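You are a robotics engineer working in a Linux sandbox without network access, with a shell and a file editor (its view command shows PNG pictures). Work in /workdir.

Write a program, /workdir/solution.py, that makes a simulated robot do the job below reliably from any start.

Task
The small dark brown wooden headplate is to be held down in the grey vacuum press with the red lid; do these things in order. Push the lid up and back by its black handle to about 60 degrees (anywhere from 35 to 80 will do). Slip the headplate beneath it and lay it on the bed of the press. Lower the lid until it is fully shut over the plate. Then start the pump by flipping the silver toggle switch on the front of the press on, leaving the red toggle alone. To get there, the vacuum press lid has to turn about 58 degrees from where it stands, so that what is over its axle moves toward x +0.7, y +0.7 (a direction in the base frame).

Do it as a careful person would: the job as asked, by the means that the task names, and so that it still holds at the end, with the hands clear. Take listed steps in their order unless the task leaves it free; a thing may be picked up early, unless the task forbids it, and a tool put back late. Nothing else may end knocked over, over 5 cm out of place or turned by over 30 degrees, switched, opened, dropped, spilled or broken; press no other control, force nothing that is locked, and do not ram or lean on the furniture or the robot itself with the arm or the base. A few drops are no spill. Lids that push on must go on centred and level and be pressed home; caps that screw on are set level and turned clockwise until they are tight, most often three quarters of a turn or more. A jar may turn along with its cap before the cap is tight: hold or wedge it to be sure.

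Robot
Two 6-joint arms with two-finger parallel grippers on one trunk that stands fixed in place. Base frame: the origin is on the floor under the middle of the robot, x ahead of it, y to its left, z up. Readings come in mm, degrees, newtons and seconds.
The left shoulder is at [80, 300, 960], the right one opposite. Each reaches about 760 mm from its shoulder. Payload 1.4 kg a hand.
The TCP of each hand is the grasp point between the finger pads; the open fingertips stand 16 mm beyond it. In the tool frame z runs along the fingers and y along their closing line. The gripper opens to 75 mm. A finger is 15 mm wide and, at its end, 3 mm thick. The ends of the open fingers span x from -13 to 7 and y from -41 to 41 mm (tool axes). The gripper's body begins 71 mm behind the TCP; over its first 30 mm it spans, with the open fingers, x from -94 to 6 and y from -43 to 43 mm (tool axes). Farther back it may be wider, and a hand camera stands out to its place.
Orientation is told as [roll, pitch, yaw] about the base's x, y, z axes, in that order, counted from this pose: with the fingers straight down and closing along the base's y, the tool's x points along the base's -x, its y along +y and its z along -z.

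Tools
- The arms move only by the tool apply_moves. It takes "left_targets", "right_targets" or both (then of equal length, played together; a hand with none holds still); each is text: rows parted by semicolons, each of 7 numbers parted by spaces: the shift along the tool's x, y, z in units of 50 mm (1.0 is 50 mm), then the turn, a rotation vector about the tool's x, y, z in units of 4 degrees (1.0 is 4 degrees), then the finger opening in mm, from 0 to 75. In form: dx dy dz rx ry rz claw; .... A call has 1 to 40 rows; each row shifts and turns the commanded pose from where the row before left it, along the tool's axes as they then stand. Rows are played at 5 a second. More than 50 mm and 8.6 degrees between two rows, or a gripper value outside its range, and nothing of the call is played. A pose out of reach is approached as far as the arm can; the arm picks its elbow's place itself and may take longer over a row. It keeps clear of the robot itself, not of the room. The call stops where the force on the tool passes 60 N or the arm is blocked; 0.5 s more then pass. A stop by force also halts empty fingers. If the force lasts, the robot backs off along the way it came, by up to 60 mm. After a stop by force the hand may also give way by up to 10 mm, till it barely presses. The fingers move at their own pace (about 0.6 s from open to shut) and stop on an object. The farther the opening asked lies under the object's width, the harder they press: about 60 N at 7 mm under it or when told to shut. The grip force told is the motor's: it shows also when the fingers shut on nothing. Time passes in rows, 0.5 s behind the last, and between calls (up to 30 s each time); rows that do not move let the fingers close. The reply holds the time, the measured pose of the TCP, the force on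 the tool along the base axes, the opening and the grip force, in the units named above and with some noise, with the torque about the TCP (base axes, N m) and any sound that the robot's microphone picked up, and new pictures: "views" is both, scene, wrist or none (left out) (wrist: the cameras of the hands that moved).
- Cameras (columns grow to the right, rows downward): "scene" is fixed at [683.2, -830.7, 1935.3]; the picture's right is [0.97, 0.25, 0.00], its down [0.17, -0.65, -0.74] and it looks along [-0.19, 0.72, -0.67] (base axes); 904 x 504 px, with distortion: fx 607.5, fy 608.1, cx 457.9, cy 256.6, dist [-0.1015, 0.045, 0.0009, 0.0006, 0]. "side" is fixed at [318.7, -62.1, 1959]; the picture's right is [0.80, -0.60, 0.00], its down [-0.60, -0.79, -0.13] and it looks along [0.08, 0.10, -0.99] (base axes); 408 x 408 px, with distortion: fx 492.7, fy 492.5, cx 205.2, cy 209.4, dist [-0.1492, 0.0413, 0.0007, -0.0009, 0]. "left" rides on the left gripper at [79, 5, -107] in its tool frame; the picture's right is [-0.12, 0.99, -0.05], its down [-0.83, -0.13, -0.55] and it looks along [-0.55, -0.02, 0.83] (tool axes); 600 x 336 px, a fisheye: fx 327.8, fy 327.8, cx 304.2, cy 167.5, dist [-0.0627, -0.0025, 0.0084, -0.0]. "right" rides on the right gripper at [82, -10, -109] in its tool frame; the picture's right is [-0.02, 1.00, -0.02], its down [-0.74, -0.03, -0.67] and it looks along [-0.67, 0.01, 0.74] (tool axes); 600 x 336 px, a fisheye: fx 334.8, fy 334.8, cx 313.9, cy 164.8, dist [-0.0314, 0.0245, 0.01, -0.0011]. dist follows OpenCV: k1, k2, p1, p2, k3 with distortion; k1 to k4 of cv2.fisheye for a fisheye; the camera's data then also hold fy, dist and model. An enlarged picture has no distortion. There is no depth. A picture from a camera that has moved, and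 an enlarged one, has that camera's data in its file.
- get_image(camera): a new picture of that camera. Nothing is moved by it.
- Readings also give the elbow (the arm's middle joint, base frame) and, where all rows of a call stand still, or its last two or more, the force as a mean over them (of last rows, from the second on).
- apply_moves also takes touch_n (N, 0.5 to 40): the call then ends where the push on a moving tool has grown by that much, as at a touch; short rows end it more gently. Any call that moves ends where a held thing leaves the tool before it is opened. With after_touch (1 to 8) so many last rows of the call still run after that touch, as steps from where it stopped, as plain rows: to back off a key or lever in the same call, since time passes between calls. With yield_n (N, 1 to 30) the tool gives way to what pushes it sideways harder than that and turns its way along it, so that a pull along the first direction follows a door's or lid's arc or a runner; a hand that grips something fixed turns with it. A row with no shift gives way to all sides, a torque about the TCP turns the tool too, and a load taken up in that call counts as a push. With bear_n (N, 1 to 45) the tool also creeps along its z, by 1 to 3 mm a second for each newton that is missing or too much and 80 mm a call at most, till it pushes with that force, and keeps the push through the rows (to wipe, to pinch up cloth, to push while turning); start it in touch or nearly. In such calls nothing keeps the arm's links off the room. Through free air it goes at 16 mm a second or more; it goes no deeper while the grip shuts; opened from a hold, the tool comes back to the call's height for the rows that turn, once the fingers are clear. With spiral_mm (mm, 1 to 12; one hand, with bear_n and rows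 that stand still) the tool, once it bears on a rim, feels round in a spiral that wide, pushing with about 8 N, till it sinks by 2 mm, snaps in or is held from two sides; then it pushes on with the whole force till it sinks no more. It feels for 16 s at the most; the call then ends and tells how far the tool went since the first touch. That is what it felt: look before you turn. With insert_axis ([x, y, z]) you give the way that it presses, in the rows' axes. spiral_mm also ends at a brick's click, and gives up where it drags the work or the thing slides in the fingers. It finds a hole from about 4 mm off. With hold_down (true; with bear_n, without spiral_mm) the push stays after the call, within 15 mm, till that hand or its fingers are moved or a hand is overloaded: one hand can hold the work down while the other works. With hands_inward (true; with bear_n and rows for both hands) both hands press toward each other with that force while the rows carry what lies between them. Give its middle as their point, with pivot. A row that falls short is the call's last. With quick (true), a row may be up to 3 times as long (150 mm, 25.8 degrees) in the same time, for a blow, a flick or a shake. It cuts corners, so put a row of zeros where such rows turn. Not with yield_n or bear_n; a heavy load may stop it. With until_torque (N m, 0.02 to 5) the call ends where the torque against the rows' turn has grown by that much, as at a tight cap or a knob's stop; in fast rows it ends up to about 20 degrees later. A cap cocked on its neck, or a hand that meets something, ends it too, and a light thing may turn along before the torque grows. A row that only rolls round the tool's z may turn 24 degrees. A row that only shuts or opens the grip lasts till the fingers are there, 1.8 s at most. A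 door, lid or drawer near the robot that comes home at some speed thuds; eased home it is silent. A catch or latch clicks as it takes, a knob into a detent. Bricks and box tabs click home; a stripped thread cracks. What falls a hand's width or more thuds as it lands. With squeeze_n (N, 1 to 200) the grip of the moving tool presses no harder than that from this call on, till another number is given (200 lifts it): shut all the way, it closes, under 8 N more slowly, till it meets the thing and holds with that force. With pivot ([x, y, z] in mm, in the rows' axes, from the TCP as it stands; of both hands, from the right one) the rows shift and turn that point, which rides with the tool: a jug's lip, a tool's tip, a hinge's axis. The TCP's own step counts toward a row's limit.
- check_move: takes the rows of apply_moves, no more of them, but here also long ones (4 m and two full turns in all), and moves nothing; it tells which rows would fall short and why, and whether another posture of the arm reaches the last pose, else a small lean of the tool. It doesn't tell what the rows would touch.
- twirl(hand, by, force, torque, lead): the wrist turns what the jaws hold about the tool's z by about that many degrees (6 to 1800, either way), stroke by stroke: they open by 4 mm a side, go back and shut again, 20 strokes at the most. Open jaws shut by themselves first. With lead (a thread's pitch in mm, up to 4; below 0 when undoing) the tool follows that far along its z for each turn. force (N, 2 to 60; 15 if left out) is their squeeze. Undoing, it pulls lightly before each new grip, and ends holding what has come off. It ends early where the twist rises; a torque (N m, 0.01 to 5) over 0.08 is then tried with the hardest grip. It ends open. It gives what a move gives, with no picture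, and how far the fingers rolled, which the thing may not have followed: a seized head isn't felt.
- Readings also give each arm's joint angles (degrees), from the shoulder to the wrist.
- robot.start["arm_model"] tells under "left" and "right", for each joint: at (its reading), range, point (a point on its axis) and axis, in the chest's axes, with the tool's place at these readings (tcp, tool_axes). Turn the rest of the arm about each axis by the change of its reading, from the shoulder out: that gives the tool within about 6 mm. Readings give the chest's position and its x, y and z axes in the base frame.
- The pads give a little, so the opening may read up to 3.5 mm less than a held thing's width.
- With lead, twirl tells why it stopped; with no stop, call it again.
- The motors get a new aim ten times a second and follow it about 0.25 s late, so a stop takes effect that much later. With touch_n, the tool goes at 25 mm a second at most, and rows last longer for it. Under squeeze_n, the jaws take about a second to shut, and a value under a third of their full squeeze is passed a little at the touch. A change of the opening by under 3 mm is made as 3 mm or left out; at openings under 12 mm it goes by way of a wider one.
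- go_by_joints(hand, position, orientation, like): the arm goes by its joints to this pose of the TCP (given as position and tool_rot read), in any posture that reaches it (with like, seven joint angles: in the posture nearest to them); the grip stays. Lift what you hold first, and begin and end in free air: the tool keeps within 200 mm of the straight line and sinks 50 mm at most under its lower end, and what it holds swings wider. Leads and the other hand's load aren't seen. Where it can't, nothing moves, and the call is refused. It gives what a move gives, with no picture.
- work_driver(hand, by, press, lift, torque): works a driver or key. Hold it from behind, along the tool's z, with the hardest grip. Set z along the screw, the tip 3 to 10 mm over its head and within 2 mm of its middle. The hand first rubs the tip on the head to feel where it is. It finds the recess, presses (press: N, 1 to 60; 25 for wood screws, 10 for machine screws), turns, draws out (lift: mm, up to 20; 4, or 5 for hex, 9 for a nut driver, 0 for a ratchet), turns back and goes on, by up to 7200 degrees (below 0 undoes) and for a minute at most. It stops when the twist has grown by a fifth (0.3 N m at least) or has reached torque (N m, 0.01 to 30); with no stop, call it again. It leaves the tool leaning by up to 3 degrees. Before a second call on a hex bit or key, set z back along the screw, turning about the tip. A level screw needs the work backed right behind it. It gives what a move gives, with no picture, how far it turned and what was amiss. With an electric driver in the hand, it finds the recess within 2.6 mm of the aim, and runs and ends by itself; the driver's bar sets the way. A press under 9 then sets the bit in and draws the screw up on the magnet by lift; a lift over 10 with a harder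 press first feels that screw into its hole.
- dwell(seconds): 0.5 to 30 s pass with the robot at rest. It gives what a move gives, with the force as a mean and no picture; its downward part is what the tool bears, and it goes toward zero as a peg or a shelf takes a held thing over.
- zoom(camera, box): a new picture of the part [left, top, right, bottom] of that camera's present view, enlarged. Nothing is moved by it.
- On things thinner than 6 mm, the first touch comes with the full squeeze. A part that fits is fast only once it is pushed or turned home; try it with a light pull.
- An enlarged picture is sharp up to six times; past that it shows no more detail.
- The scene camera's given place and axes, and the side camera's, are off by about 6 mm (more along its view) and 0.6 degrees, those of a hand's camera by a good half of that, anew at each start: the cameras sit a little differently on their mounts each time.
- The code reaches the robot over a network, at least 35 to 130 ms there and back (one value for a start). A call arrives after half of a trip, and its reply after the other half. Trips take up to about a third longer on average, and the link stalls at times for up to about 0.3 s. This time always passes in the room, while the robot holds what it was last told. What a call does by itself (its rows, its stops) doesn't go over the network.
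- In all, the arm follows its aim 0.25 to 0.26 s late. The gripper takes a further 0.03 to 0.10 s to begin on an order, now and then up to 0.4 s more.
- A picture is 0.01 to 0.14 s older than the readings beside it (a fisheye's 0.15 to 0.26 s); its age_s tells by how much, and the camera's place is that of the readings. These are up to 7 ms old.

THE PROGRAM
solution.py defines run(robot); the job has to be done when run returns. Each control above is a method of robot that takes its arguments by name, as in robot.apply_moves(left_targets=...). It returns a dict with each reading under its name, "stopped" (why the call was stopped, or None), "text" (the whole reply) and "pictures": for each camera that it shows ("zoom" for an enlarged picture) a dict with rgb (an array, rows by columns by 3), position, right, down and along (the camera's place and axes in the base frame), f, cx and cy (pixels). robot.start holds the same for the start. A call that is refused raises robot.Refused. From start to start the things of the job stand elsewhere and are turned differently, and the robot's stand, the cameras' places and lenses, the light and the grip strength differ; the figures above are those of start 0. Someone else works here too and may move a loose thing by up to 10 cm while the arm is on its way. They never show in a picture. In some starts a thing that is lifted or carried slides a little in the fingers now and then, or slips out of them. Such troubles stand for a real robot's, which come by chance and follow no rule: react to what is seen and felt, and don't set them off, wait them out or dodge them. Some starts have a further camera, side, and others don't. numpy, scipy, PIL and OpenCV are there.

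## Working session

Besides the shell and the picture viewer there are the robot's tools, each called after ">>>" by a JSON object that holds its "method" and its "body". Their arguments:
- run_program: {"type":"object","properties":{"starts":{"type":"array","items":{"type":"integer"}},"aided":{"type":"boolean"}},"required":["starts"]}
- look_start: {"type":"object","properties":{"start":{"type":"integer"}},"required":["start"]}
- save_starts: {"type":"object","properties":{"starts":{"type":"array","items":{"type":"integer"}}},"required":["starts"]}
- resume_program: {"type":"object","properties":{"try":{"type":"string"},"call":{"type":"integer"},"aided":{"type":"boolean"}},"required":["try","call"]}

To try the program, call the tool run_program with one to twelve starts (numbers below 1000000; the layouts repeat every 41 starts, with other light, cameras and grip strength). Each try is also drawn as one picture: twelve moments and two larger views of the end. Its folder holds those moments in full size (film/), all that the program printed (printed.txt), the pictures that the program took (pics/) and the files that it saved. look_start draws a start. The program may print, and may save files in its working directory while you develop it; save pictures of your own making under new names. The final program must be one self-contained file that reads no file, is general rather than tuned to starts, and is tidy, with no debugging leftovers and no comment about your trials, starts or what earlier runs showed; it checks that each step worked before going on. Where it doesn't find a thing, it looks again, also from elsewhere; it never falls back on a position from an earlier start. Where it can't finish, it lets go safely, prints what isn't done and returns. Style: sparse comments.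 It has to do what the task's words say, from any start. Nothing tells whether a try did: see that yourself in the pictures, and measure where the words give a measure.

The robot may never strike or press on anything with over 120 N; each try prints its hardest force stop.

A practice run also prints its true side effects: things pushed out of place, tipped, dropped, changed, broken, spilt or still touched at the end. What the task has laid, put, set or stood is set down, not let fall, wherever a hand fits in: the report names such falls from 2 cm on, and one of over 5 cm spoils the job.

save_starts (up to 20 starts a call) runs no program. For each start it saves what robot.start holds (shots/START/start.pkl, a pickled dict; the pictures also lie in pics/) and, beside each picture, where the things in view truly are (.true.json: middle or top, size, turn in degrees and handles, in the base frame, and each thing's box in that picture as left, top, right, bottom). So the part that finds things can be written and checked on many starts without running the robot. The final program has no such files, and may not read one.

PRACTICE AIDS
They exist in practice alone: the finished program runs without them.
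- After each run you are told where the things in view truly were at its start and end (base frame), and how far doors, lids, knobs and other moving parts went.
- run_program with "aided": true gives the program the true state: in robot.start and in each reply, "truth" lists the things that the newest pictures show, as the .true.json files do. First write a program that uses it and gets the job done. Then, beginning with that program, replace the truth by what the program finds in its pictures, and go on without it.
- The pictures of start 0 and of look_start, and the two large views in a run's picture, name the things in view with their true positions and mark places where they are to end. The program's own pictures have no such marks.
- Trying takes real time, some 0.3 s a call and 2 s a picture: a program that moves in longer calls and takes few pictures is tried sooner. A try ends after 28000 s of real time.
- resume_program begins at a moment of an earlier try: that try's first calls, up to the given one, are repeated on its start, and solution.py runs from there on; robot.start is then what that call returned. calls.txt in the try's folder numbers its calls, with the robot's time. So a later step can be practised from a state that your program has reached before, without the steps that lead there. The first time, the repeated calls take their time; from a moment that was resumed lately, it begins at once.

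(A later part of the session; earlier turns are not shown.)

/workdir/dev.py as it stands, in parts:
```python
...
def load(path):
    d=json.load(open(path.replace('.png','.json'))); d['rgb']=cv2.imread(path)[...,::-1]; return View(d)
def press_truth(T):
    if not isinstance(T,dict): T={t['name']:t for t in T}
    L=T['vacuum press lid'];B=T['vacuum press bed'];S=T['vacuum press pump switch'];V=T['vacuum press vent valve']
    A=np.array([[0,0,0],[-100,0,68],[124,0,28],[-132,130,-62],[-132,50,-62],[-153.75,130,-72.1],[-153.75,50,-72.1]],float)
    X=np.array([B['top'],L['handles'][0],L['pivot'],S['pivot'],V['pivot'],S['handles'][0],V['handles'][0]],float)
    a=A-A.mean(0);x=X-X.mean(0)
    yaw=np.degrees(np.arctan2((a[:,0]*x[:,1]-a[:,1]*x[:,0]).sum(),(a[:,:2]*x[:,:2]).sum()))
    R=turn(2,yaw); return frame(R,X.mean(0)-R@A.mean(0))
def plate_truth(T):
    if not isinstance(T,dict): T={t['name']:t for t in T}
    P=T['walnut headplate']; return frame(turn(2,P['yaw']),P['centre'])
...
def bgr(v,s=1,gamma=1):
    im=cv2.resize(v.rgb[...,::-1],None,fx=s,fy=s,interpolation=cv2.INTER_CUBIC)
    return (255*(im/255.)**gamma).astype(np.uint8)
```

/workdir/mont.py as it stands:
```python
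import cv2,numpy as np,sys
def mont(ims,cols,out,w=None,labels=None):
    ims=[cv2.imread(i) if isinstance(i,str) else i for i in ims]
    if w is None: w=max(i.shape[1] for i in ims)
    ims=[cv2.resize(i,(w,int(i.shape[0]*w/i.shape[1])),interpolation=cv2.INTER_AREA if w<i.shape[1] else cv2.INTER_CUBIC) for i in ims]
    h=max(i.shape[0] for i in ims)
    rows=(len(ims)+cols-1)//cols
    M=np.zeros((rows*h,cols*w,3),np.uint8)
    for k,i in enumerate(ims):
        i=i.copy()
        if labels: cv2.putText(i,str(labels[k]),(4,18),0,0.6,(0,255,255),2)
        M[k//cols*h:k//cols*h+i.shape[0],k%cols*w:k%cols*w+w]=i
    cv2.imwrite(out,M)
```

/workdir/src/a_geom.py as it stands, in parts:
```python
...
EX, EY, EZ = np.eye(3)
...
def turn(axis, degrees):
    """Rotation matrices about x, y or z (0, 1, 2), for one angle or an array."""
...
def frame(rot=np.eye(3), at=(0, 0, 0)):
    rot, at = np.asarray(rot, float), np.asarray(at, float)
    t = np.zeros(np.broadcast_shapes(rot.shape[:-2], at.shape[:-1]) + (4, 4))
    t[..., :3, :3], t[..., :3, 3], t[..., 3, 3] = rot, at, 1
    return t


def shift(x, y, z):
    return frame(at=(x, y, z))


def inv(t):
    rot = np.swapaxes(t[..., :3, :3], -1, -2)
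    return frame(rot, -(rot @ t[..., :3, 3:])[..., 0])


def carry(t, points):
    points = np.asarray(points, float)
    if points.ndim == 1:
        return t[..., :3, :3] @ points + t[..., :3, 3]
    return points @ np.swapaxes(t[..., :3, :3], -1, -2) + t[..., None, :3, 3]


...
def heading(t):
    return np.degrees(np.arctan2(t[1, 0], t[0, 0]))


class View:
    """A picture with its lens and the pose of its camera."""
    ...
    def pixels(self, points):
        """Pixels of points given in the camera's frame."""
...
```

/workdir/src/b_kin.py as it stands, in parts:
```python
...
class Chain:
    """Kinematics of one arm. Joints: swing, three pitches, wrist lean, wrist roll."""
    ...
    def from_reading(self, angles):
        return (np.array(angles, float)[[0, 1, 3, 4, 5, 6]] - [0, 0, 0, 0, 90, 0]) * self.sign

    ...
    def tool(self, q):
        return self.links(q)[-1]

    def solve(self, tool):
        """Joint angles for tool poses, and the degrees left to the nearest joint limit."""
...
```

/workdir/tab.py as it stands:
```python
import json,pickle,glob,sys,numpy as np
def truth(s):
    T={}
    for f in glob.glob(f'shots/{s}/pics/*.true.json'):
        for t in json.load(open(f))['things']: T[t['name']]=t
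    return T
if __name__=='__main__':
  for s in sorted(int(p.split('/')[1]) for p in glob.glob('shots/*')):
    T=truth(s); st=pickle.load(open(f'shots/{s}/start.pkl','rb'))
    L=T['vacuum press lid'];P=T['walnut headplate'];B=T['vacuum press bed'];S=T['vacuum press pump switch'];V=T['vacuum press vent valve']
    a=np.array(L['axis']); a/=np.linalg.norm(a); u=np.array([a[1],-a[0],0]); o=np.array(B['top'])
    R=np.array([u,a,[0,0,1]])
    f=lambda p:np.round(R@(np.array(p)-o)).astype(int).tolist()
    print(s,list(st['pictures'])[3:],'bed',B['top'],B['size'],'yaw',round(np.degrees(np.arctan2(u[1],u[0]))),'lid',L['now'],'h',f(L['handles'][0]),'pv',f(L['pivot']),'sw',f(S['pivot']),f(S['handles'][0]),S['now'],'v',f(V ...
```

View /workdir/v/a.png

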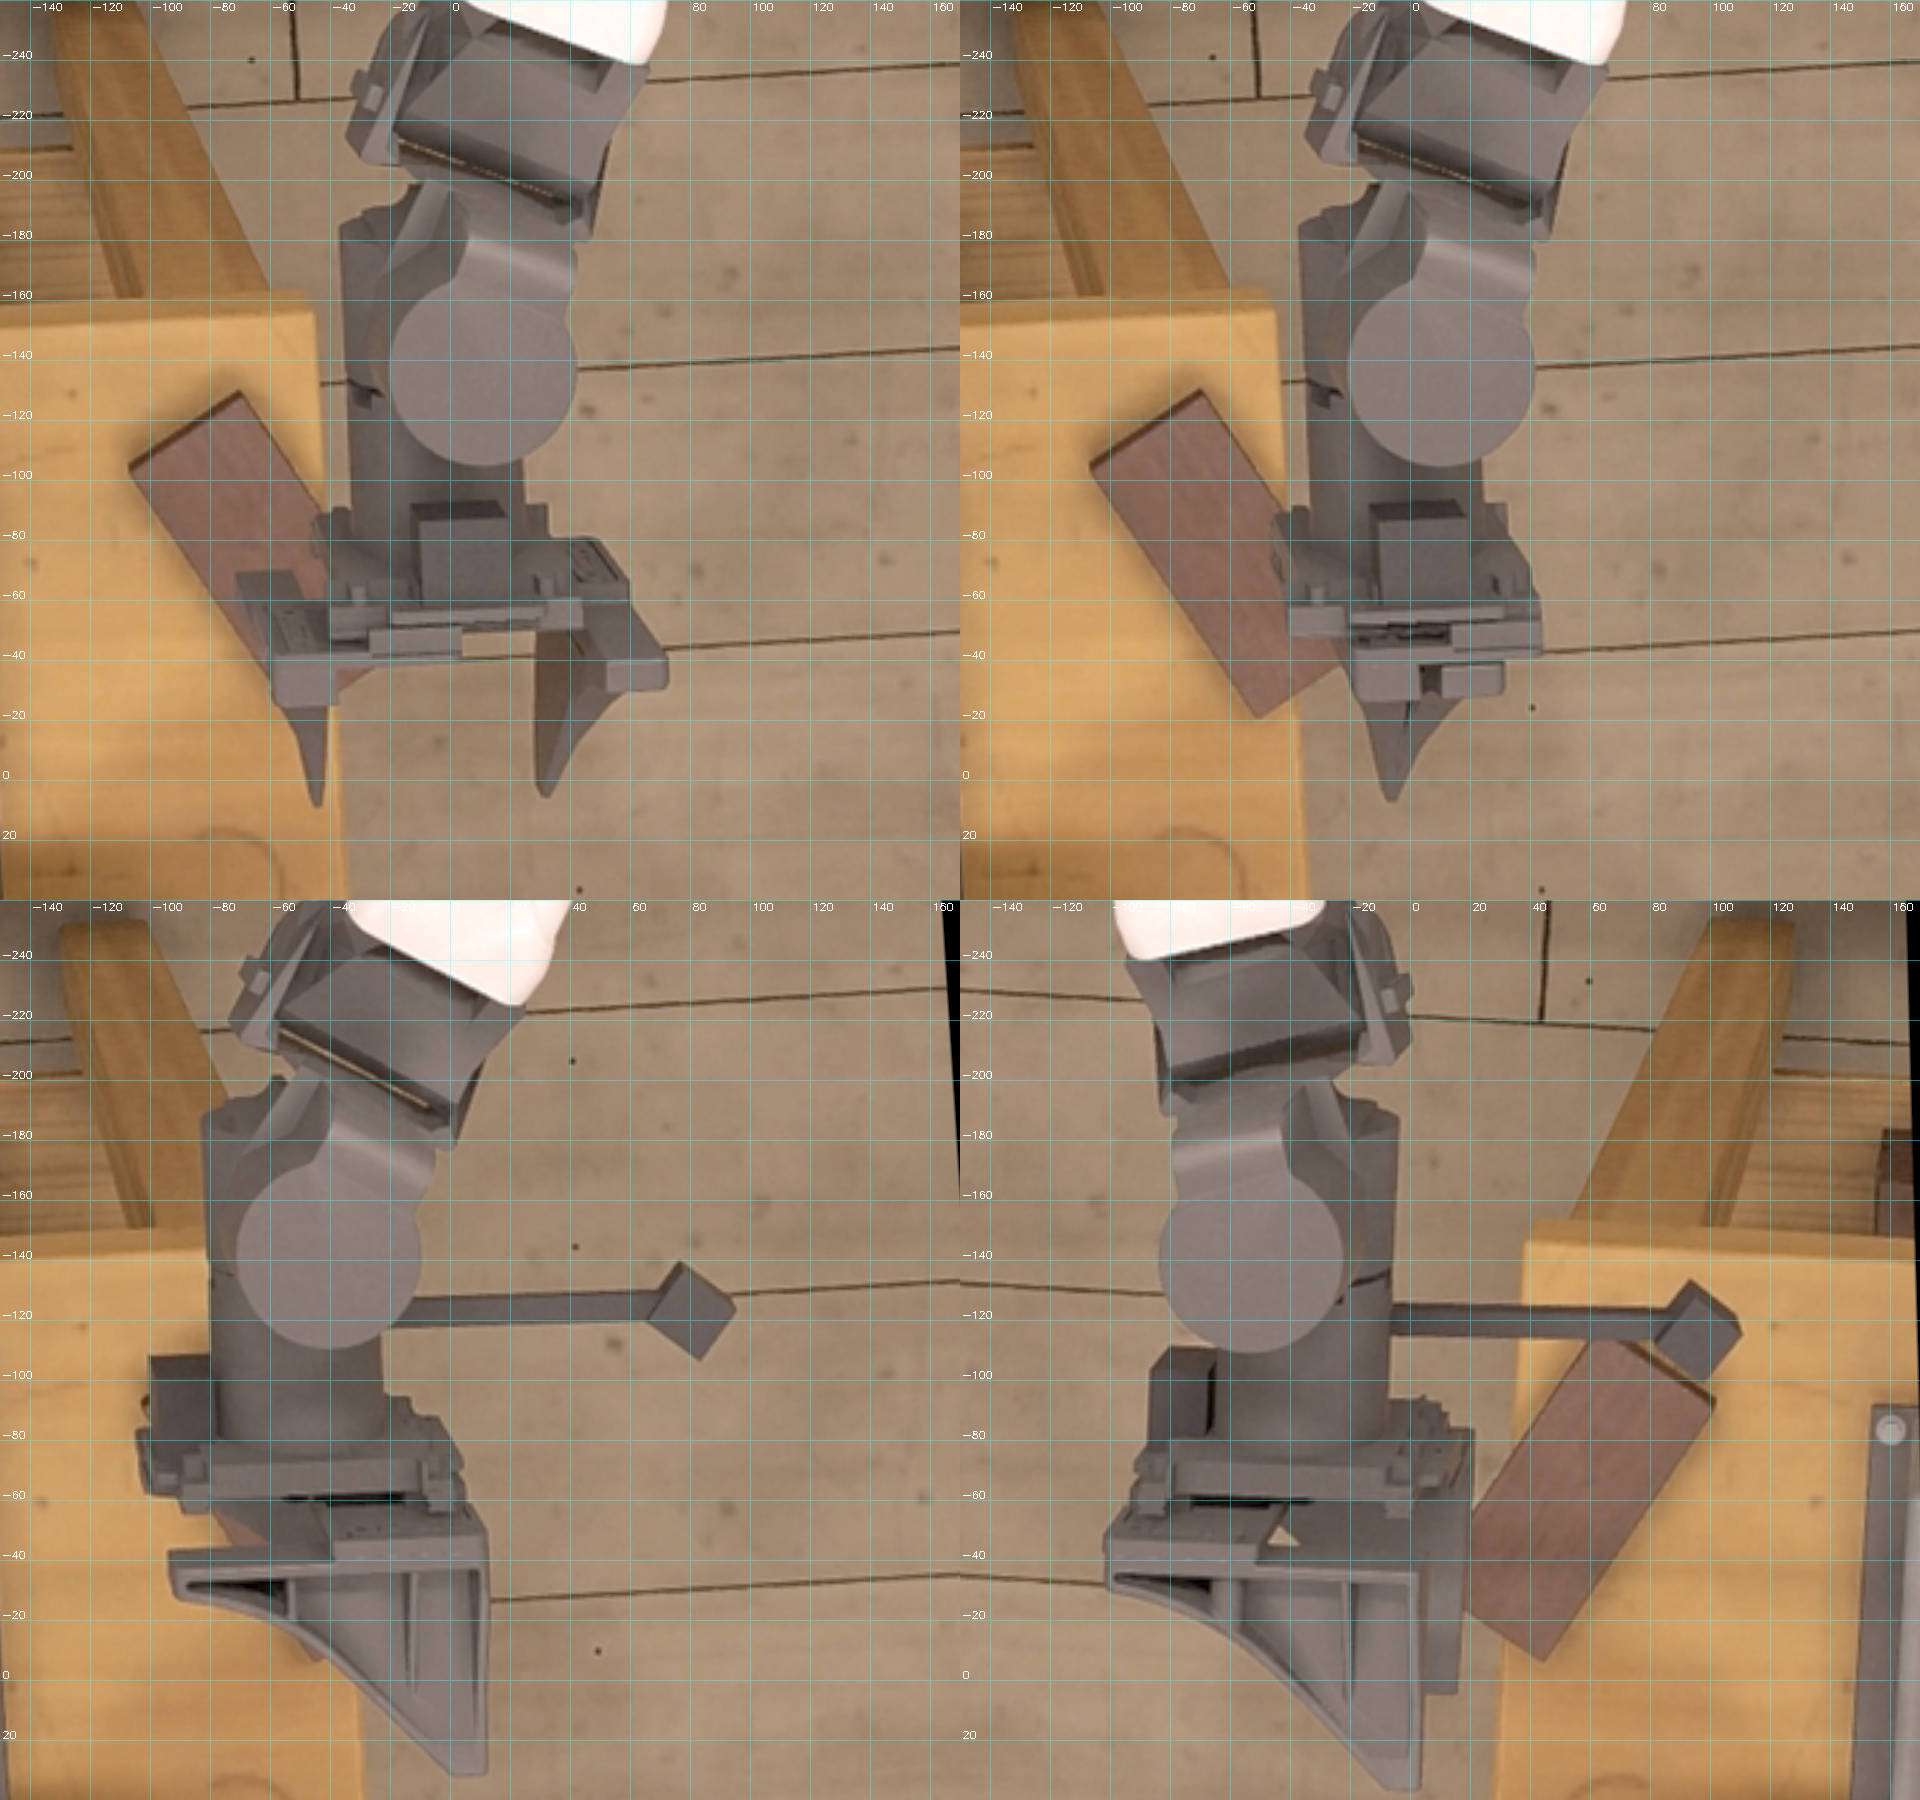

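```bash
cd /workdir; cat > src/c_model.py <<'E'
from b_kin import *  # build

# Press frame: origin in the middle of the bed, x toward the hinge, y to the left, z up.
BENCH_Z = -114.0
LID_HALF = np.array([120.0, 164.0])
LID_TOP = 34.0
HINGE = np.array([124.0, 0.0, 28.0])
BAR = np.array([-100.0, 0.0, 68.0])
PUMP = np.array([-132.0, 130.0, -62.0])
VENT = np.array([-132.0, 50.0, -62.0])
LEVER, THROW = 31.0, 25.0
PLATE_HALF = np.array([65.0, 30.0, 7.0])
WIDE = 75.0

# Keep-out boxes (low corner, high corner) in the frames of press, lid and robot.
BENCH_BOX = ((-190, -2000, -260), (700, 350, BENCH_Z))
BODY_BOX = ((-132, -175, BENCH_Z), (130, 175, 0))
PUMP_BOX = ((-162, 125, -80), (-130, 135, -44))
ROOM_BOXES = [
    ((-162, 45, -80), (-130, 55, -44)),
    ((-147, -64, -96), (-130, 2, -28)),
    ((200, -2000, BENCH_Z), (236, 335, 86)),
    ((165, -150, 0), (200, -65, 86)),
    ((200, 283, 86), (236, 318, 1500)),
    ((270, -2000, BENCH_Z), (700, 100, 450)),
    ((-130, -2000, BENCH_Z), (200, -385, 50)),
]
LID_BOX = ((-120, -164, 0), (120, 164, LID_TOP))
HANDLE_BOX = ((-105, -43, LID_TOP), (-95, 43, 73))
TRUNK_BOXES = [
    ((-75, -430, 0), (165, 430, 852)),
    ((-85, -35, 850), (-15, 35, 1700)),
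    ((-130, -100, 1480), (90, 100, 1750)),
]

# The arm as spheres (x, y, z, radius) in the frames of its links.
UPPER_BALLS = [(0, 0, z, 38) for z in (0, 50, 100, 150, 200)] + [(0, 0, 264, 55)]
FORE_BALLS = [(-50, 0, 25, 48)] + [(-58 + 58 * s, 0, 14 + 238 * s, 35) for s in (0.25, 0.4, 0.55, 0.7, 0.85)]
NECK_BALLS = [(0, 0, 0, 45), (-40, 0, 38, 30), (-50, 0, 74, 33), (-74, 0, 74, 34)]
HAND_BALLS = ([(x, y, -72, 17) for x in (-80, -44, -8) for y in (-29, 0, 29)] + [(-85, 0, -98, 18)]
              + [(-44, 0, z, 32) for z in (-100, -125, -150, -178)] + [(x, 0, -120, 10) for x in (5, 30, 55)])
FINGER_BALLS = [(-2.5, 2, 13.5, 2.5), (4.5, 2, 13.5, 2.5), (-13, 3.5, 2, 3.5), (3, 4, 2, 4), (-24, 5, -10, 5),
                (1, 6, -10, 6), (-36, 8, -24, 8), (-1, 8, -24, 8), (-50, 14, -38, 12), (-27, 13, -38, 13),
                (-5, 13, -38, 12), (-68, 20, -47, 11), (-87, 20, -50, 11), (-2, 20, -52, 11), (-35, 20, -52, 11)]
PLATE_BALLS = [(x, y, 0, 8) for x in (-59, -30, 0, 30, 59) for y in (-24, 24)]


def lid_frame(angle):
    return frame(at=HINGE) @ frame(turn(1, angle)) @ frame(at=-HINGE)


def lever_line(pivot, angle):
    a = np.radians(angle)
    return pivot, pivot + LEVER * np.array([-np.cos(a), 0, np.sin(a)])


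def hand_balls(lens, gap, load=None):
    finger = np.array(FINGER_BALLS) + [0, gap / 2, 0, 0]
    parts = [HAND_BALLS, [np.r_[carry(lens, -12 * EZ), 21]], finger, finger * [1, -1, 1, 1]]
    if load is not None:
        plate = np.array(PLATE_BALLS, float)
        parts.append(np.c_[carry(load, plate[:, :3]), plate[:, 3]])
    return np.vstack(parts)


def arm_balls(chain, q, hand):
    parts = [np.array(b, float) for b in (UPPER_BALLS, FORE_BALLS, NECK_BALLS, hand)]
    centres = np.concatenate([carry(t, b[:, :3]) for t, b in zip(chain.links(q), parts)], -2)
    return centres, np.vstack(parts)[:, 3]


def box_distance(points, box):
    low, high = np.array(box, float)
    x, y, z = (np.abs(points[..., i] - (low[i] + high[i]) / 2) - (high[i] - low[i]) / 2 for i in range(3))
    outside = np.sqrt(np.maximum(x, 0)**2 + np.maximum(y, 0)**2 + np.maximum(z, 0)**2)
    return outside + np.minimum(np.maximum(np.maximum(x, y), z), 0)


def ball_gaps(a, a_radii, b, b_radii):
    square = (a * a).sum(-1)[..., :, None] + (b * b).sum(-1)[..., None, :] - 2 * a @ np.swapaxes(b, -1, -2)
    return (np.sqrt(np.maximum(square, 0)) - a_radii[:, None] - b_radii).min((-1, -2))


class Space:
    """Clearance of one arm from the room, the robot and the other arm."""

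    def __init__(self, chain, hand, boxes, other=None):
        self.chain, self.hand, self.boxes, self.other = chain, hand, boxes, other

    def clearance(self, q):
        centres, radii = arm_balls(self.chain, q, self.hand)
        links = len(UPPER_BALLS) + len(FORE_BALLS) - 2
        tip = len(radii) - len(self.hand)
        least = ball_gaps(centres[..., :links, :], radii[:links], centres[..., tip:, :], radii[tip:]) + 15
        centres, radii = centres[..., 2:, :], radii[2:]
        for pose, boxes in self.boxes + [(np.eye(4), TRUNK_BOXES)]:
            local = carry(inv(pose), centres)
            for box in boxes:
                least = np.minimum(least, (box_distance(local, box) - radii).min(-1))
        if self.other is not None:
            least = np.minimum(least, ball_gaps(centres, radii, *self.other) - 15)
        return least

    def usable(self, q):
        """Whether the joints are off their limits and the singular postures."""
        q = np.asarray(q)
        spare = np.minimum(q - self.chain.low, self.chain.high - q).min(-1)
        wrist = carry(self.chain.tool(q), -self.chain.hand) - self.chain.base
        ahead = (wrist * turn(2, q[..., 0])[..., 0]).sum(-1)
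        return (spare > 0.5) & (np.abs(q[..., 4]) < 82) & (q[..., 2] + self.chain.crook > 8) & (ahead > 100)

    def trace(self, corners, step=18.0):
        """Joint-space polyline, sampled so that no part moves much more than step mm."""
        path = [np.array(corners[:1])]
        for a, b in zip(corners, corners[1:]):
            path.append(np.linspace(a, b, int(self.length([a, b]) / step) + 2)[1:])
        return np.vstack(path)

    @staticmethod
    def length(corners):
        return np.linalg.norm(np.diff(corners, axis=0) * [9, 8, 7, 4.5, 3.5, 2.5], axis=1).sum()

    def route(self, start, goal, margin=30.0, allowed=None):
        """Short clear path in joint space, or None. The margin tapers to that of the two ends."""
        ends = np.array([start, goal])
        end_clear = self.clearance(ends)
        rng = np.random.default_rng(0)

        def need(q):
            away = np.linalg.norm((q[:, None] - ends) * [9, 8, 7, 4.5, 3.5, 2.5], axis=-1)
            return np.minimum(margin, (end_clear - 2 + 0.12 * away).min(1))

        def fine(q):
            good = self.usable(q) & (self.clearance(q) >= need(q))
            return good if allowed is None else good & allowed(self.chain.tool(q))

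        def free(a, b):
            q = self.trace([a, b])[1:-1]
            return not len(q) or (fine(q[::4]).all() and fine(q).all())

        if free(start, goal):
            return self.trace([start, goal])
        trees = [[(ends[0], None)], [(ends[1], None)]]
        for attempt in range(700):
            own, far = trees[attempt % 2], trees[1 - attempt % 2]
            share = rng.random()
            q = own[0][0] + share**2 * (far[0][0] - own[0][0]) + rng.normal(size=6) * rng.choice([6, 15, 35])
            if not fine(q[None])[0]:
                continue
            near = min(own, key=lambda node: self.length([node[0], q]))
            if not free(near[0], q):
                continue
            own.append((q, near))
            meet = min(far, key=lambda node: self.length([node[0], q]))
            if free(q, meet[0]):
                halves = []
                for node in (own[-1], meet):
                    halves.append([])
                    while node:
                        halves[-1].append(node[0])
                        node = node[1]
                corners = halves[attempt % 2][::-1] + halves[1 - attempt % 2]
                return self.trace(self.shorten(corners, free, rng))
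        return None

    @staticmethod
    def shorten(corners, free, rng):
        for _ in range(30):
            if len(corners) < 3:
                break
            i, j = np.sort(rng.choice(len(corners) - 1, 2, replace=False))
            a, b = (corners[k] + rng.random() * (corners[k + 1] - corners[k]) for k in (i, j))
            if free(a, b):
                corners = corners[:i + 1] + [a, b] + corners[j + 1:]
        return corners
E
cat >> dev.py <<'E'
def meas(r,h): return frame(Rotation.from_euler('xyz',r[h+'_tool_rot'],degrees=True).as_matrix()@np.diag([-1,1,-1]),r[h+'_position'])
def start(s): return pickle.load(open(f'shots/{s}/start.pkl','rb'))
E
cat > t1.py <<'E'
from dev import *
from c_model import *
log=pickle.load(open('runs/004_start7/log.pkl','rb'))
st=start(7);c=Chain(st['arm_model']['left'],np.array(st['chest position']))
lens=inv(meas(st,'left'))@View(st['pictures']['left']).pose
ims=[]
for r,v in ((st,load('runs/003_start7/pics/003_zoom.png')),(log[0][0],View(log[0][1])),(log[2][0],View(log[2][1])),(log[6][0],View(log[6][1]))):
    im=bgr(v,1,.7);C,R=arm_balls(c,c.from_reading(r['left_joint angles']),hand_balls(lens,75))
    X=carry(inv(v.pose),C)
    for p,x,rr in zip(v.pixels(X),X,R): cv2.circle(im,tuple(p.astype(int).tolist()),int(rr*v.focal[0]/x[2]),(0,255,0),1)
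    ims.append(im)
mont(ims,2,'v/a.png',760)
E
python t1.py
```

```text
(no output)
```

View /workdir/v/a.png

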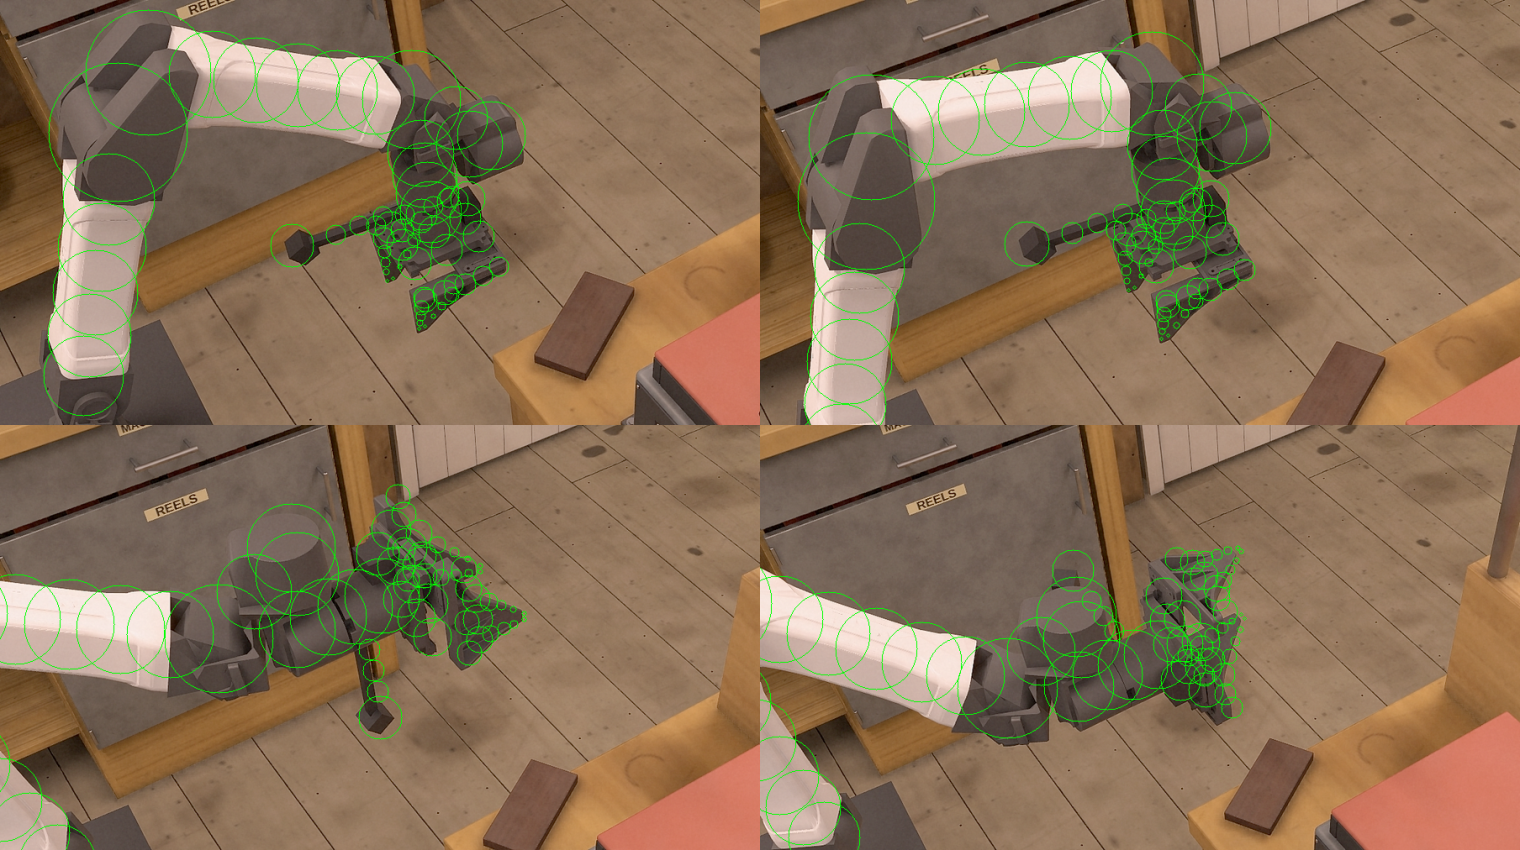

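```bash
cd /workdir; cat > t2.py <<'E'
from dev import *
from c_model import *
import itertools,time
def side_on(side,pitch,yaw):
    base=np.array([[0,0,1],[1,0,0],[0,1,0]],float)
    return turn(1,pitch)@base@turn(2,np.where(np.asarray(side)>0,0,180))@turn(1,yaw)
def boxes(P,ang,handle=True,pump=True):
    return [(P,[BENCH_BOX,BODY_BOX]+ROOM_BOXES+[PUMP_BOX]*pump),(P@lid_frame(ang),[LID_BOX]+[HANDLE_BOX]*handle)]
def spare(c,T):
    q,sp=c.solve(T)
    w=carry(T,-c.hand)-c.base
    return q,np.minimum(np.minimum(sp,80-np.abs(q[...,4])),(np.hypot(w[...,0],w[...,1])-110)/3)
for s in range(30):
    st=start(s);P=press_truth(truth(s));PL=plate_truth(truth(s))
    for h in ('left','right'):
        c=Chain(st['arm_model'][h],np.array(st['chest position']));lens=inv(meas(st,h))@View(st['pictures'][h]).pose
        o=f'{s:2d} {h[0]} base {carry(inv(P),c.base)[:2].round()} c0 {Space(c,hand_balls(lens,75),boxes(P,0)).clearance(c.from_reading(st[h+"_joint angles"])):.0f}'
        G=np.array(list(itertools.product((1,-1),range(10,101,10),range(0,61,15),range(-45,46,15))),float)
        SP=np.full(len(G),99.);CL=SP.copy()
        for ang in (0,20,40,65):
            T=P@frame(side_on(G[:,0],G[:,1]+G[:,2]*ang/65,G[:,3]),carry(lid_frame(ang),BAR))
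            for back in (0,60) if ang in(0,65) else (0,):
                q,sp=spare(c,T@shift(0,0,-back));SP=np.minimum(SP,sp);CL=np.minimum(CL,Space(c,hand_balls(lens,32),boxes(P,ang,False)).clearance(q))
        sc=np.minimum(SP,20)+2*np.minimum(CL,8)-.1*abs(G[:,3])-.05*abs(G[:,1]-35)-.05*(60-G[:,2]);i=sc.argmax()
        o+=f' | lid {G[i].astype(int)} {SP[i]:.0f} {CL[i]:.0f}' if SP[i]>0 else ' | -'
        G=np.array(list(itertools.product((1,-1),range(5,46,5),range(-60,61,15))),float)
        SP=np.full(len(G),99.);CL=SP.copy()
        for dx,dz in ((-50,-20),(0,-26),(0,14)):
            T=P@frame(side_on(G[:,0],G[:,1],G[:,2]),PUMP+[-16+dx,0,dz])@frame(at=np.c_[0*G[:,0],G[:,0]*11,0*G[:,0]-16])
            q,sp=spare(c,T);SP=np.minimum(SP,sp);CL=np.minimum(CL,Space(c,hand_balls(lens,22),boxes(P,0,True,False)).clearance(q))
        sc=np.minimum(SP,20)+2*np.minimum(CL,10)-.1*abs(G[:,2])-.1*abs(G[:,1]-15);i=sc.argmax()
        o+=f' | sw {G[i].astype(int)} {SP[i]:.0f} {CL[i]:.0f}' if SP[i]>0 else ' | -'
        G=np.array(list(itertools.product(range(-180,180,15),range(-75,76,15))),float)
        SP=np.full(len(G),99.);CL=SP.copy()
        for dx,dz in ((-50,-10),(0,-10),(0,14)):
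            T=P@frame(turn(1,90)@turn(2,G[:,0])@turn(1,G[:,1]),PUMP+[-22,0,dz])@shift(0,0,dx-9)
            q,sp=spare(c,T);SP=np.minimum(SP,sp);CL=np.minimum(CL,Space(c,hand_balls(lens,26),boxes(P,0,True,False)).clearance(q))
        sc=np.minimum(SP,20)+2*np.minimum(CL,10)-.1*abs(G[:,0])-.05*abs(G[:,1]-30);i=sc.argmax()
        o+=f' | pinch {G[i].astype(int)} {SP[i]:.0f} {CL[i]:.0f}' if SP[i]>0 else ' | -'
        G=np.array(list(itertools.product((0,180),range(-20,51,10),(-30,0,30))),float)
        Gr=frame(turn(2,G[:,0]))@frame(turn(1,180-G[:,1]),np.c_[G[:,2],0*G[:,0],0*G[:,0]-5])@shift(-4,0,-16)
        SP=np.full(len(G),99.);CL=SP.copy()
        for dz in (20,70):
            q,sp=spare(c,PL@shift(0,0,dz)@Gr);SP=np.minimum(SP,sp);CL=np.minimum(CL,Space(c,hand_balls(lens,75),boxes(P,65)).clearance(q))
        H=np.array(list(itertools.product(range(0,360,15),(-15,))),float);bj=[]
        for i in range(len(G)):
            q,sp=spare(c,P@frame(turn(2,H[:,0]),np.c_[H[:,1],0*H[:,0],0*H[:,0]+27])@Gr[i]);cl=Space(c,hand_balls(lens,75),boxes(P,65)).clearance(q)
            q,sp=spare(c,P@frame(turn(2,H[:,0]),np.c_[H[:,1],0*H[:,0],0*H[:,0]+7])@Gr[i])
            j=(np.minimum(sp,20)+np.minimum(cl,20)).argmax();SP[i]=min(SP[i],sp[j]);CL[i]=min(CL[i],cl[j]);bj.append(j)
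        sc=np.minimum(SP,20)+np.minimum(CL,20)-.1*abs(G[:,2])-.1*abs(G[:,1]-15);i=sc.argmax()
        o+=f' | plate {G[i].astype(int)} {H[bj[i],0]:.0f} {SP[i]:.0f} {CL[i]:.0f}' if SP[i]>0 else ' | -'
        if o.count('| -')<4: print(o)
E
time python t2.py
```

```text
 0 l base [-256.  577.] c0 18 | lid [-1 10  0 45] 15 -31 | sw [  1  10 -45] 18 7 | pinch [-45  45] 23 8 | plate [180  50 -30] 135 23 19
 0 r base [-655.  128.] c0 99 | - | sw [ 1 15  0] 20 10 | pinch [ 0 30] 46 14 | -
 1 l base [-402.  505.] c0 20 | - | sw [  1  15 -30] 27 7 | pinch [ 0 30] 22 14 | plate [  0  50 -30] 330 22 -11
 1 r base [-811.   67.] c0 100 | - | sw [ 1 10  0] 28 12 | pinch [ 0 30] 39 14 | -
 2 l base [-487.  492.] c0 68 | - | sw [  1  10 -15] 23 11 | pinch [ 0 30] 28 14 | plate [180  50 -30] 135 3 19
 2 r base [-550. -105.] c0 52 | lid [ 1 10  0  0] 25 -27 | sw [-1 10  0] 23 12 | pinch [ 0 30] 41 14 | -
 3 l base [-386.  454.] c0 21 | lid [  1  10   0 -45] 26 -27 | sw [  1  15 -30] 20 7 | pinch [ 0 30] 22 14 | plate [ 0 50  0] 345 23 21
 3 r base [-859.   85.] c0 100 | - | sw [ 1 10  0] 28 12 | pinch [ 0 15] 40 15 | -
 4 l base [-363.  678.] c0 68 | - | sw [  1  10 -30] 20 9 | pinch [-15  30] 20 14 | -
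 4 r base [-741.  212.] c0 100 | - | sw [ 1 10  0] 25 12 | pinch [ 0 30] 70 14 | -
 5 l base [-364.  321.] c0 100 | lid [  1  20  15 -45] 27 -18 | sw [ 1 30  0] 20 4 | pinch [ 0 30] 22 14 | plate [180  40   0] 180 38 10
 6 l base [-107.  572.] c0 57 | lid [  1  10   0 -45] 13 -27 | sw [  1  15 -60] 17 5 | pinch [105 -75] 26 14 | plate [  0  50 -30] 315 31 -16
 6 r base [-706.  549.] c0 100 | - | sw [  1  10 -15] 36 11 | pinch [0 0] 28 15 | -
 7 l base [-571.  466.] c0 67 | - | sw [ 1 15  0] 21 10 | pinch [ 0 30] 36 14 | -
 7 r base [-606. -133.] c0 26 | lid [ 1 10  0  0] 1 -27 | sw [-1 10  0] 28 12 | pinch [ 0 30] 43 14 | plate [180  50 -30] 165 8 21
 8 l base [-514.  544.] c0 54 | - | sw [  1  10 -15] 24 11 | pinch [ 0 30] 28 14 | -
 9 l base [-565.  671.] c0 99 | - | sw [  1   5 -15] 18 10 | pinch [-30  30] 22 14 | -
 9 r base [-597.   72.] c0 4 | lid [-1 10  0  0] 5 -27 | sw [-1 15  0] 17 10 | pinch [ 0 30] 35 14 | plate [ 0 50  0] 0 39 21
10 l base [-612.  614.] c0 99 | - | sw [  1  10 -15] 32 11 | pinch [-15  15] 26 15 | -
10 r base [-542.   18.] c0 38 | lid [ 1 10  0  0] 26 -27 | sw [-1 15  0] 14 10 | pinch [ 0 30] 30 14 | plate [180  50   0] 165 39 6
11 l base [-502.  662.] c0 100 | - | sw [  1  10 -15] 20 11 | pinch [-30  30] 34 14 | -
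11 r base [-563.   65.] c0 54 | lid [-1 10  0  0] 23 -27 | sw [-1 20 15] 23 7 | pinch [ 0 30] 30 14 | -
12 l base [-609.  628.] c0 100 | - | sw [  1  10 -15] 30 11 | pinch [-15  15] 25 15 | -
12 r base [-555.   31.] c0 48 | lid [ 1 10  0  0] 25 -27 | sw [-1 15  0] 14 10 | pinch [ 0 30] 31 14 | plate [180  50   0] 165 49 21
13 r base [-525. -192.] c0 16 | lid [ 1 10  0  0] 21 -27 | sw [ -1  10 -15] 27 11 | pinch [ 0 30] 33 14 | -
14 l base [-633.  688.] c0 99 | - | sw [  1  10 -45] 32 7 | pinch [-60  30] 27 14 | -
14 r base [-604.   89.] c0 3 | - | sw [-1 15  0] 17 10 | pinch [ 0 30] 36 14 | plate [180  50 -30] 150 21 21
15 l base [-264.  469.] c0 15 | lid [  1  10  15 -45] 19 -25 | sw [  1  15 -45] 16 6 | pinch [-45  45] 23 8 | plate [ 0 50  0] 345 35 21
15 r base [-864.  467.] c0 99 | - | - | pinch [-75  15] 2 11 | -
16 l base [-416.  378.] c0 -0 | lid [  1  10   0 -30] 32 -26 | sw [  1  15 -15] 18 8 | pinch [ 0 30] 25 14 | plate [180  40 -30] 165 39 20
16 r base [-841.  -45.] c0 100 | - | sw [ 1 10  0] 25 12 | pinch [ 0 15] 33 15 | -
17 l base [-570.  622.] c0 100 | - | sw [  1  10 -15] 27 11 | pinch [-15  30] 24 14 | -
17 r base [-549.   23.] c0 44 | lid [-1 10  0  0] 25 -27 | sw [-1 15  0] 14 10 | pinch [ 0 30] 30 14 | -
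18 l base [-550.  695.] c0 99 | - | sw [  1  10 -30] 36 9 | pinch [-30  15] 20 15 | -
18 r base [-570.   95.] c0 -5 | lid [-1 10  0  0] 22 -27 | sw [-1 20 15] 20 7 | pinch [ 0 30] 28 14 | -
19 l base [-302.  530.] c0 9 | lid [  1  10   0 -45] 12 -27 | sw [  1  15 -45] 19 6 | pinch [ 0 30] 18 14 | plate [ 0 50  0] 330 15 -13
19 r base [-686.   69.] c0 100 | - | sw [ 1 15  0] 24 10 | pinch [ 0 30] 55 14 | -
20 l base [-627.  612.] c0 99 | - | sw [  1  10 -15] 33 11 | pinch [-15  15] 27 15 | -
20 r base [-668.   14.] c0 69 | - | sw [ 1 15  0] 23 10 | pinch [ 0 30] 54 14 | plate [  0  50 -30] 0 22 21
21 l base [-604.  653.] c0 100 | - | sw [  1  10 -30] 38 9 | pinch [-30  30] 19 14 | -
21 r base [-578.   54.] c0 71 | lid [-1 10  0  0] 20 -27 | sw [-1 15  0] 15 10 | pinch [ 0 30] 32 14 | plate [180  50 -30] 150 24 21
22 l base [-555.  639.] c0 99 | - | sw [  1  10 -15] 25 11 | pinch [-15  15] 19 15 | -
22 r base [-568.   39.] c0 60 | lid [ 1 10  0  0] 20 -27 | sw [-1 15  0] 15 10 | pinch [ 0 30] 31 14 | -
23 l base [-576.  568.] c0 100 | - | sw [  1  10 -15] 30 11 | pinch [ 0 30] 28 14 | -
23 r base [-643.  -29.] c0 47 | - | sw [-1 10  0] 21 12 | pinch [ 0 30] 53 14 | -
24 l base [-413.  537.] c0 33 | - | sw [  1  10 -30] 23 9 | pinch [ 0 30] 22 14 | plate [  0  50 -30] 315 9 19
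24 r base [-872.  151.] c0 99 | - | sw [ 1 10  0] 29 12 | pinch [ 0 15] 31 15 | -
25 l base [-415.  597.] c0 100 | - | sw [  1  10 -30] 27 9 | pinch [ 0 30] 22 14 | -
25 r base [-487.    1.] c0 13 | lid [  1  30   0 -15] 11 -18 | sw [-1 15  0] 9 10 | pinch [ 0 30] 24 14 | -
26 l base [-588.  663.] c0 100 | - | sw [  1  10 -30] 38 9 | pinch [-30  30] 20 14 | -
26 r base [-600.   63.] c0 8 | lid [-1 10  0  0] 7 -27 | sw [-1 15  0] 18 10 | pinch [ 0 30] 35 14 | plate [ 0 50  0] 0 12 21
27 l base [-488.  511.] c0 90 | - | sw [  1  10 -15] 22 11 | pinch [ 0 30] 27 14 | -
27 r base [-547.  -86.] c0 48 | lid [-1 10  0  0] 29 -27 | sw [-1 10  0] 22 12 | pinch [ 0 30] 43 14 | -
28 l base [-602.  644.] c0 99 | - | sw [  1  10 -15] 23 11 | pinch [-15  15] 20 15 | -
28 r base [-590.   44.] c0 -0 | lid [-1 10  0  0] 13 -27 | sw [-1 15  0] 18 10 | pinch [ 0 30] 34 14 | -
29 l base [-209.  578.] c0 7 | - | sw [  1  15 -45] 16 6 | pinch [-75  45] 20 11 | plate [  0  50 -30] 315 17 19
29 r base [-638.  158.] c0 100 | - | sw [ 1 15  0] 21 10 | pinch [ 0 30] 42 14 | plate [180  50   0] 165 8 6
real	0m7.789s
user	0m7.438s
sys	0m0.489s
```

```bash
cd /workdir; cat > t2.py <<'E'
from dev import *
from c_model import *
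import itertools,time
def side_on(side,pitch,yaw):
    base=np.array([[0,0,1],[1,0,0],[0,1,0]],float)
    return turn(1,pitch)@base@turn(2,np.where(np.asarray(side)>0,0,180))@turn(1,yaw)
POSTS=[((-103.5,31.5,34),(-96.5,38.5,64)),((-103.5,-38.5,34),(-96.5,-31.5,64))]
def boxes(P,ang,handle=True,pump=True):
    return [(P,[BENCH_BOX,BODY_BOX]+ROOM_BOXES+[PUMP_BOX]*pump),(P@lid_frame(ang),[LID_BOX]+([HANDLE_BOX] if handle else POSTS))]
def spare(c,T):
    q,sp=c.solve(T)
    w=carry(T,-c.hand)-c.base
    return q,np.minimum(np.minimum(sp,80-np.abs(q[...,4])),(np.hypot(w[...,0],w[...,1])-110)/3)
if __name__=='__main__':
 for s in range(30):
    st=start(s);P=press_truth(truth(s));PL=plate_truth(truth(s))
    for h in ('left','right'):
        c=Chain(st['arm_model'][h],np.array(st['chest position']));lens=inv(meas(st,h))@View(st['pictures'][h]).pose
        o=f'{s:2d} {h[0]} base {carry(inv(P),c.base).round()}'
        G=np.array(list(itertools.product((1,-1),range(-40,181,5),range(-90,91,10),(-20,0,20,35))),float)
        Gr=frame(side_on(G[:,0],G[:,1],G[:,2]),BAR+G[:,3:]*EY)@shift(3,0,-6)
        res=' -'
        for ang in range(30,71,2):
            q,sp=spare(c,P@lid_frame(ang)@Gr);k=np.where(sp>5)[0]
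            if not len(k): break
            cl=Space(c,hand_balls(lens,10),boxes(P,ang,False)[1:]).clearance(q[k]);k=k[cl>2]
            if not len(k): break
            i=k[sp[k].argmax()];res=f' lid {ang} {G[i]} {q[i].round()}'
        o+=res
        G=np.array(list(itertools.product((0,180),range(-20,51,5),(-45,-30,0,30,45))),float)
        Gr=frame(turn(2,G[:,0]))@frame(turn(1,180-G[:,1]),np.c_[G[:,2],0*G[:,0],0*G[:,0]-5])@shift(-6,0,-16)
        q,sp=spare(c,PL@Gr);cl=Space(c,hand_balls(lens,75),[(P,[BODY_BOX]+ROOM_BOXES+[PUMP_BOX])]).clearance(q)
        k=(sp>5)&(cl>6)
        o+=f' | plate {carry(inv(P),PL[:3,3])[:2].round()} {heading(inv(P)@PL)%180:.0f} '+(f'tilt {G[k,1].min()}..{G[k,1].max()} cl {cl[k].max():.0f}' if k.any() else f'none sp {sp.max():.0f}')
        if res!=' -' or k.any(): print(o)
E
time python t2.py
```

```text
 0 l base [-256.  577.  -11.] lid 42 [  1.  10. -70. -20.] [-26.  39.  39.  28.   9.  42.] | plate [-74. 272.] 125 tilt -5.0..50.0 cl 59
 0 r base [-655.  128.  -11.] lid 42 [ -1. -20.   0.   0.] [ 31.  41.  36.  35. -10. -94.] | plate [-74. 272.] 125 none sp -24
 1 l base [-402.  505.   -7.] lid 40 [  1.  -5. -50.   0.] [-14.  38.  39.  34.  -1.  61.] | plate [ 13. 249.] 13 tilt 15.0..50.0 cl 13
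 2 l base [-487.  492.   -7.] lid 34 [  1.  -5. -50.   0.] [-44.  43.  40.  26.   3.  68.] | plate [-115.  273.] 128 tilt -5.0..50.0 cl 93
 2 r base [-550. -105.   -7.] lid 52 [  1. -20.   0.   0.] [15. 30. 40. 52.  7. 95.] | plate [-115.  273.] 128 none sp -45
 3 l base [-386.  454.   -6.] lid 48 [  1.  10. -70. -20.] [ 8. 38. 35. 37. 33. 45.] | plate [ 52. 269.] 140 tilt 0.0..50.0 cl 62
 5 l base [-364.  321.  -12.] lid 58 [  1.  10. -70. -20.] [62. 28. 41. 51. 51. 47.] | plate [ 41. 296.] 39 tilt -15.0..50.0 cl 43
 6 l base [-107.  572.  -22.] lid 58 [  1. 130. -50.   0.] [  29.   54.   35.  -14.   71. -111.] | plate [124. 271.] 69 none sp 50
 7 l base [-571.  466.   -5.] - | plate [-88. 322.] 31 tilt 5.0..50.0 cl 92
 7 r base [-606. -133.   -5.] lid 46 [  1. -20.   0.   0.] [15. 33. 45. 38. 10. 95.] | plate [-88. 322.] 31 tilt 45.0..50.0 cl 49
 9 l base [-565.  671.  -17.] - | plate [-78. 278.] 158 tilt 30.0..50.0 cl 53
 9 r base [-597.   72.  -17.] lid 48 [ -1. -20.   0.   0.] [ -1.  36.  34.  48.  -4. -92.] | plate [-78. 278.] 158 tilt 20.0..50.0 cl 53
10 r base [-542.   18.  -21.] lid 52 [ -1. -20. -10.   0.] [ -8.  28.  39.  55. -11. -91.] | plate [ 13. 254.] 6 tilt 35.0..50.0 cl 11
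11 l base [-502.  662.  -23.] - | plate [-100.  270.] 98 tilt 20.0..50.0 cl 114
11 r base [-563.   65.  -23.] lid 50 [ -1. -20.   0.   0.] [  3.  30.  38.  51.  -3. -92.] | plate [-100.  270.] 98 tilt -10.0..-5.0 cl 22
12 r base [-555.   31.  -20.] lid 50 [ -1. -20. -10.   0.] [ -8.  26.  46.  49. -12. -91.] | plate [-24. 280.] 7 tilt 25.0..50.0 cl 38
13 r base [-525. -192.  -23.] lid 50 [  1. -20.   0.   0.] [-24.  28.  43.  52.  18. 101.] | plate [-38. 261.] 175 none sp -13
14 r base [-604.   89.  -17.] lid 46 [ -1. -20.   0.   0.] [ -9.  32.  44.  40.  -5. -93.] | plate [ 33. 289.] 8 tilt 40.0..50.0 cl 40
15 l base [-264.  469.  -22.] lid 56 [  1.  10. -70. -20.] [37. 29. 40. 41. 27. 35.] | plate [  6. 269.] 95 tilt -20.0..50.0 cl 94
16 l base [-416.  378.   -9.] lid 50 [  1.  -5. -50.   0.] [ 5. 30. 40. 49. 17. 62.] | plate [ 35. 299.] 23 tilt -5.0..50.0 cl 63
17 r base [-549.   23.  -15.] lid 52 [ -1. -20. -10.   0.] [ -4.  29.  39.  54. -11. -91.] | plate [ -3. 276.] 69 none sp 40
18 r base [-570.   95.  -12.] lid 50 [ -1. -20.   0.   0.] [ -5.  32.  40.  49.  -6. -94.] | plate [-25. 267.] 85 none sp -1
19 l base [-302.  530.  -14.] lid 46 [  1.  10. -70. -20.] [-19.  38.  36.  33.  19.  42.] | plate [ 25. 269.] 37 tilt -20.0..50.0 cl 38
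19 r base [-686.   69.  -14.] lid 38 [ -1. -20. -10.   0.] [ 33.  39.  46.  24. -16. -92.] | plate [ 25. 269.] 37 none sp -16
20 l base [-627.  612.   -9.] - | plate [-81. 294.] 8 tilt 40.0..50.0 cl 44
20 r base [-668.   14.   -9.] lid 42 [ -1. -20. -10.   0.] [  4.  41.  36.  35. -10. -90.] | plate [-81. 294.] 8 tilt 35.0..50.0 cl 45
21 l base [-604.  653.  -11.] - | plate [-27. 263.] 153 tilt 45.0..50.0 cl 42
21 r base [-578.   54.  -11.] lid 50 [ -1. -20.   0.   0.] [ -4.  33.  37.  50.  -1. -91.] | plate [-27. 263.] 153 tilt 35.0..50.0 cl 42
22 r base [-568.   39.  -14.] lid 50 [ -1. -20.   0.   0.] [  1.  30.  42.  48.   0. -90.] | plate [ 29. 276.] 82 none sp -29
23 l base [-576.  568.  -18.] - | plate [ 16. 312.] 8 tilt 40.0..50.0 cl 63
23 r base [-643.  -29.  -18.] lid 44 [  1. -20. -10.   0.] [ 9. 40. 33. 41. 12. 91.] | plate [ 16. 312.] 8 none sp -17
24 l base [-413.  537.  -14.] lid 34 [  1.  -5. -50.   0.] [-10.  41.  41.  26.  -6.  65.] | plate [-124.  285.] 163 tilt -15.0..50.0 cl 68
25 l base [-415.  597.  -16.] - | plate [-49. 281.] 133 tilt 0.0..50.0 cl 82
25 r base [-487.    1.  -16.] lid 56 [  1. -20. -10.   0.] [ 5. 21. 45. 60.  9. 89.] | plate [-49. 281.] 133 tilt -20.0..50.0 cl 56
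26 l base [-588.  663.  -10.] - | plate [-96. 264.] 138 tilt 30.0..50.0 cl 65
26 r base [-600.   63.  -10.] lid 48 [ -1. -20.   0.   0.] [ -2.  35.  38.  45.  -2. -91.] | plate [-96. 264.] 138 tilt -20.0..50.0 cl 86
27 l base [-488.  511.   -6.] lid 32 [  1.  -5. -50.   0.] [-46.  45.  39.  23.   1.  69.] | plate [103. 278.] 143 tilt 35.0..50.0 cl 67
27 r base [-547.  -86.   -6.] lid 52 [  1. -20.   0.   0.] [12. 28. 44. 50.  5. 93.] | plate [103. 278.] 143 none sp -136
28 r base [-590.   44.  -10.] lid 48 [ -1. -20.   0.   0.] [ -2.  31.  45.  43.  -0. -90.] | plate [ 87. 289.] 57 none sp -27
29 l base [-209.  578.  -15.] lid 46 [  1.  10. -70. -20.] [-26.  39.  34.  34.   7.  38.] | plate [-78. 267.] 40 tilt -20.0..50.0 cl 81
29 r base [-638.  158.  -15.] lid 42 [ -1. -20.   0.   0.] [ 31.  37.  42.  33. -13. -95.] | plate [-78. 267.] 40 tilt 30.0..50.0 cl 20
real	0m3.667s
user	0m3.496s
sys	0m0.332s
```

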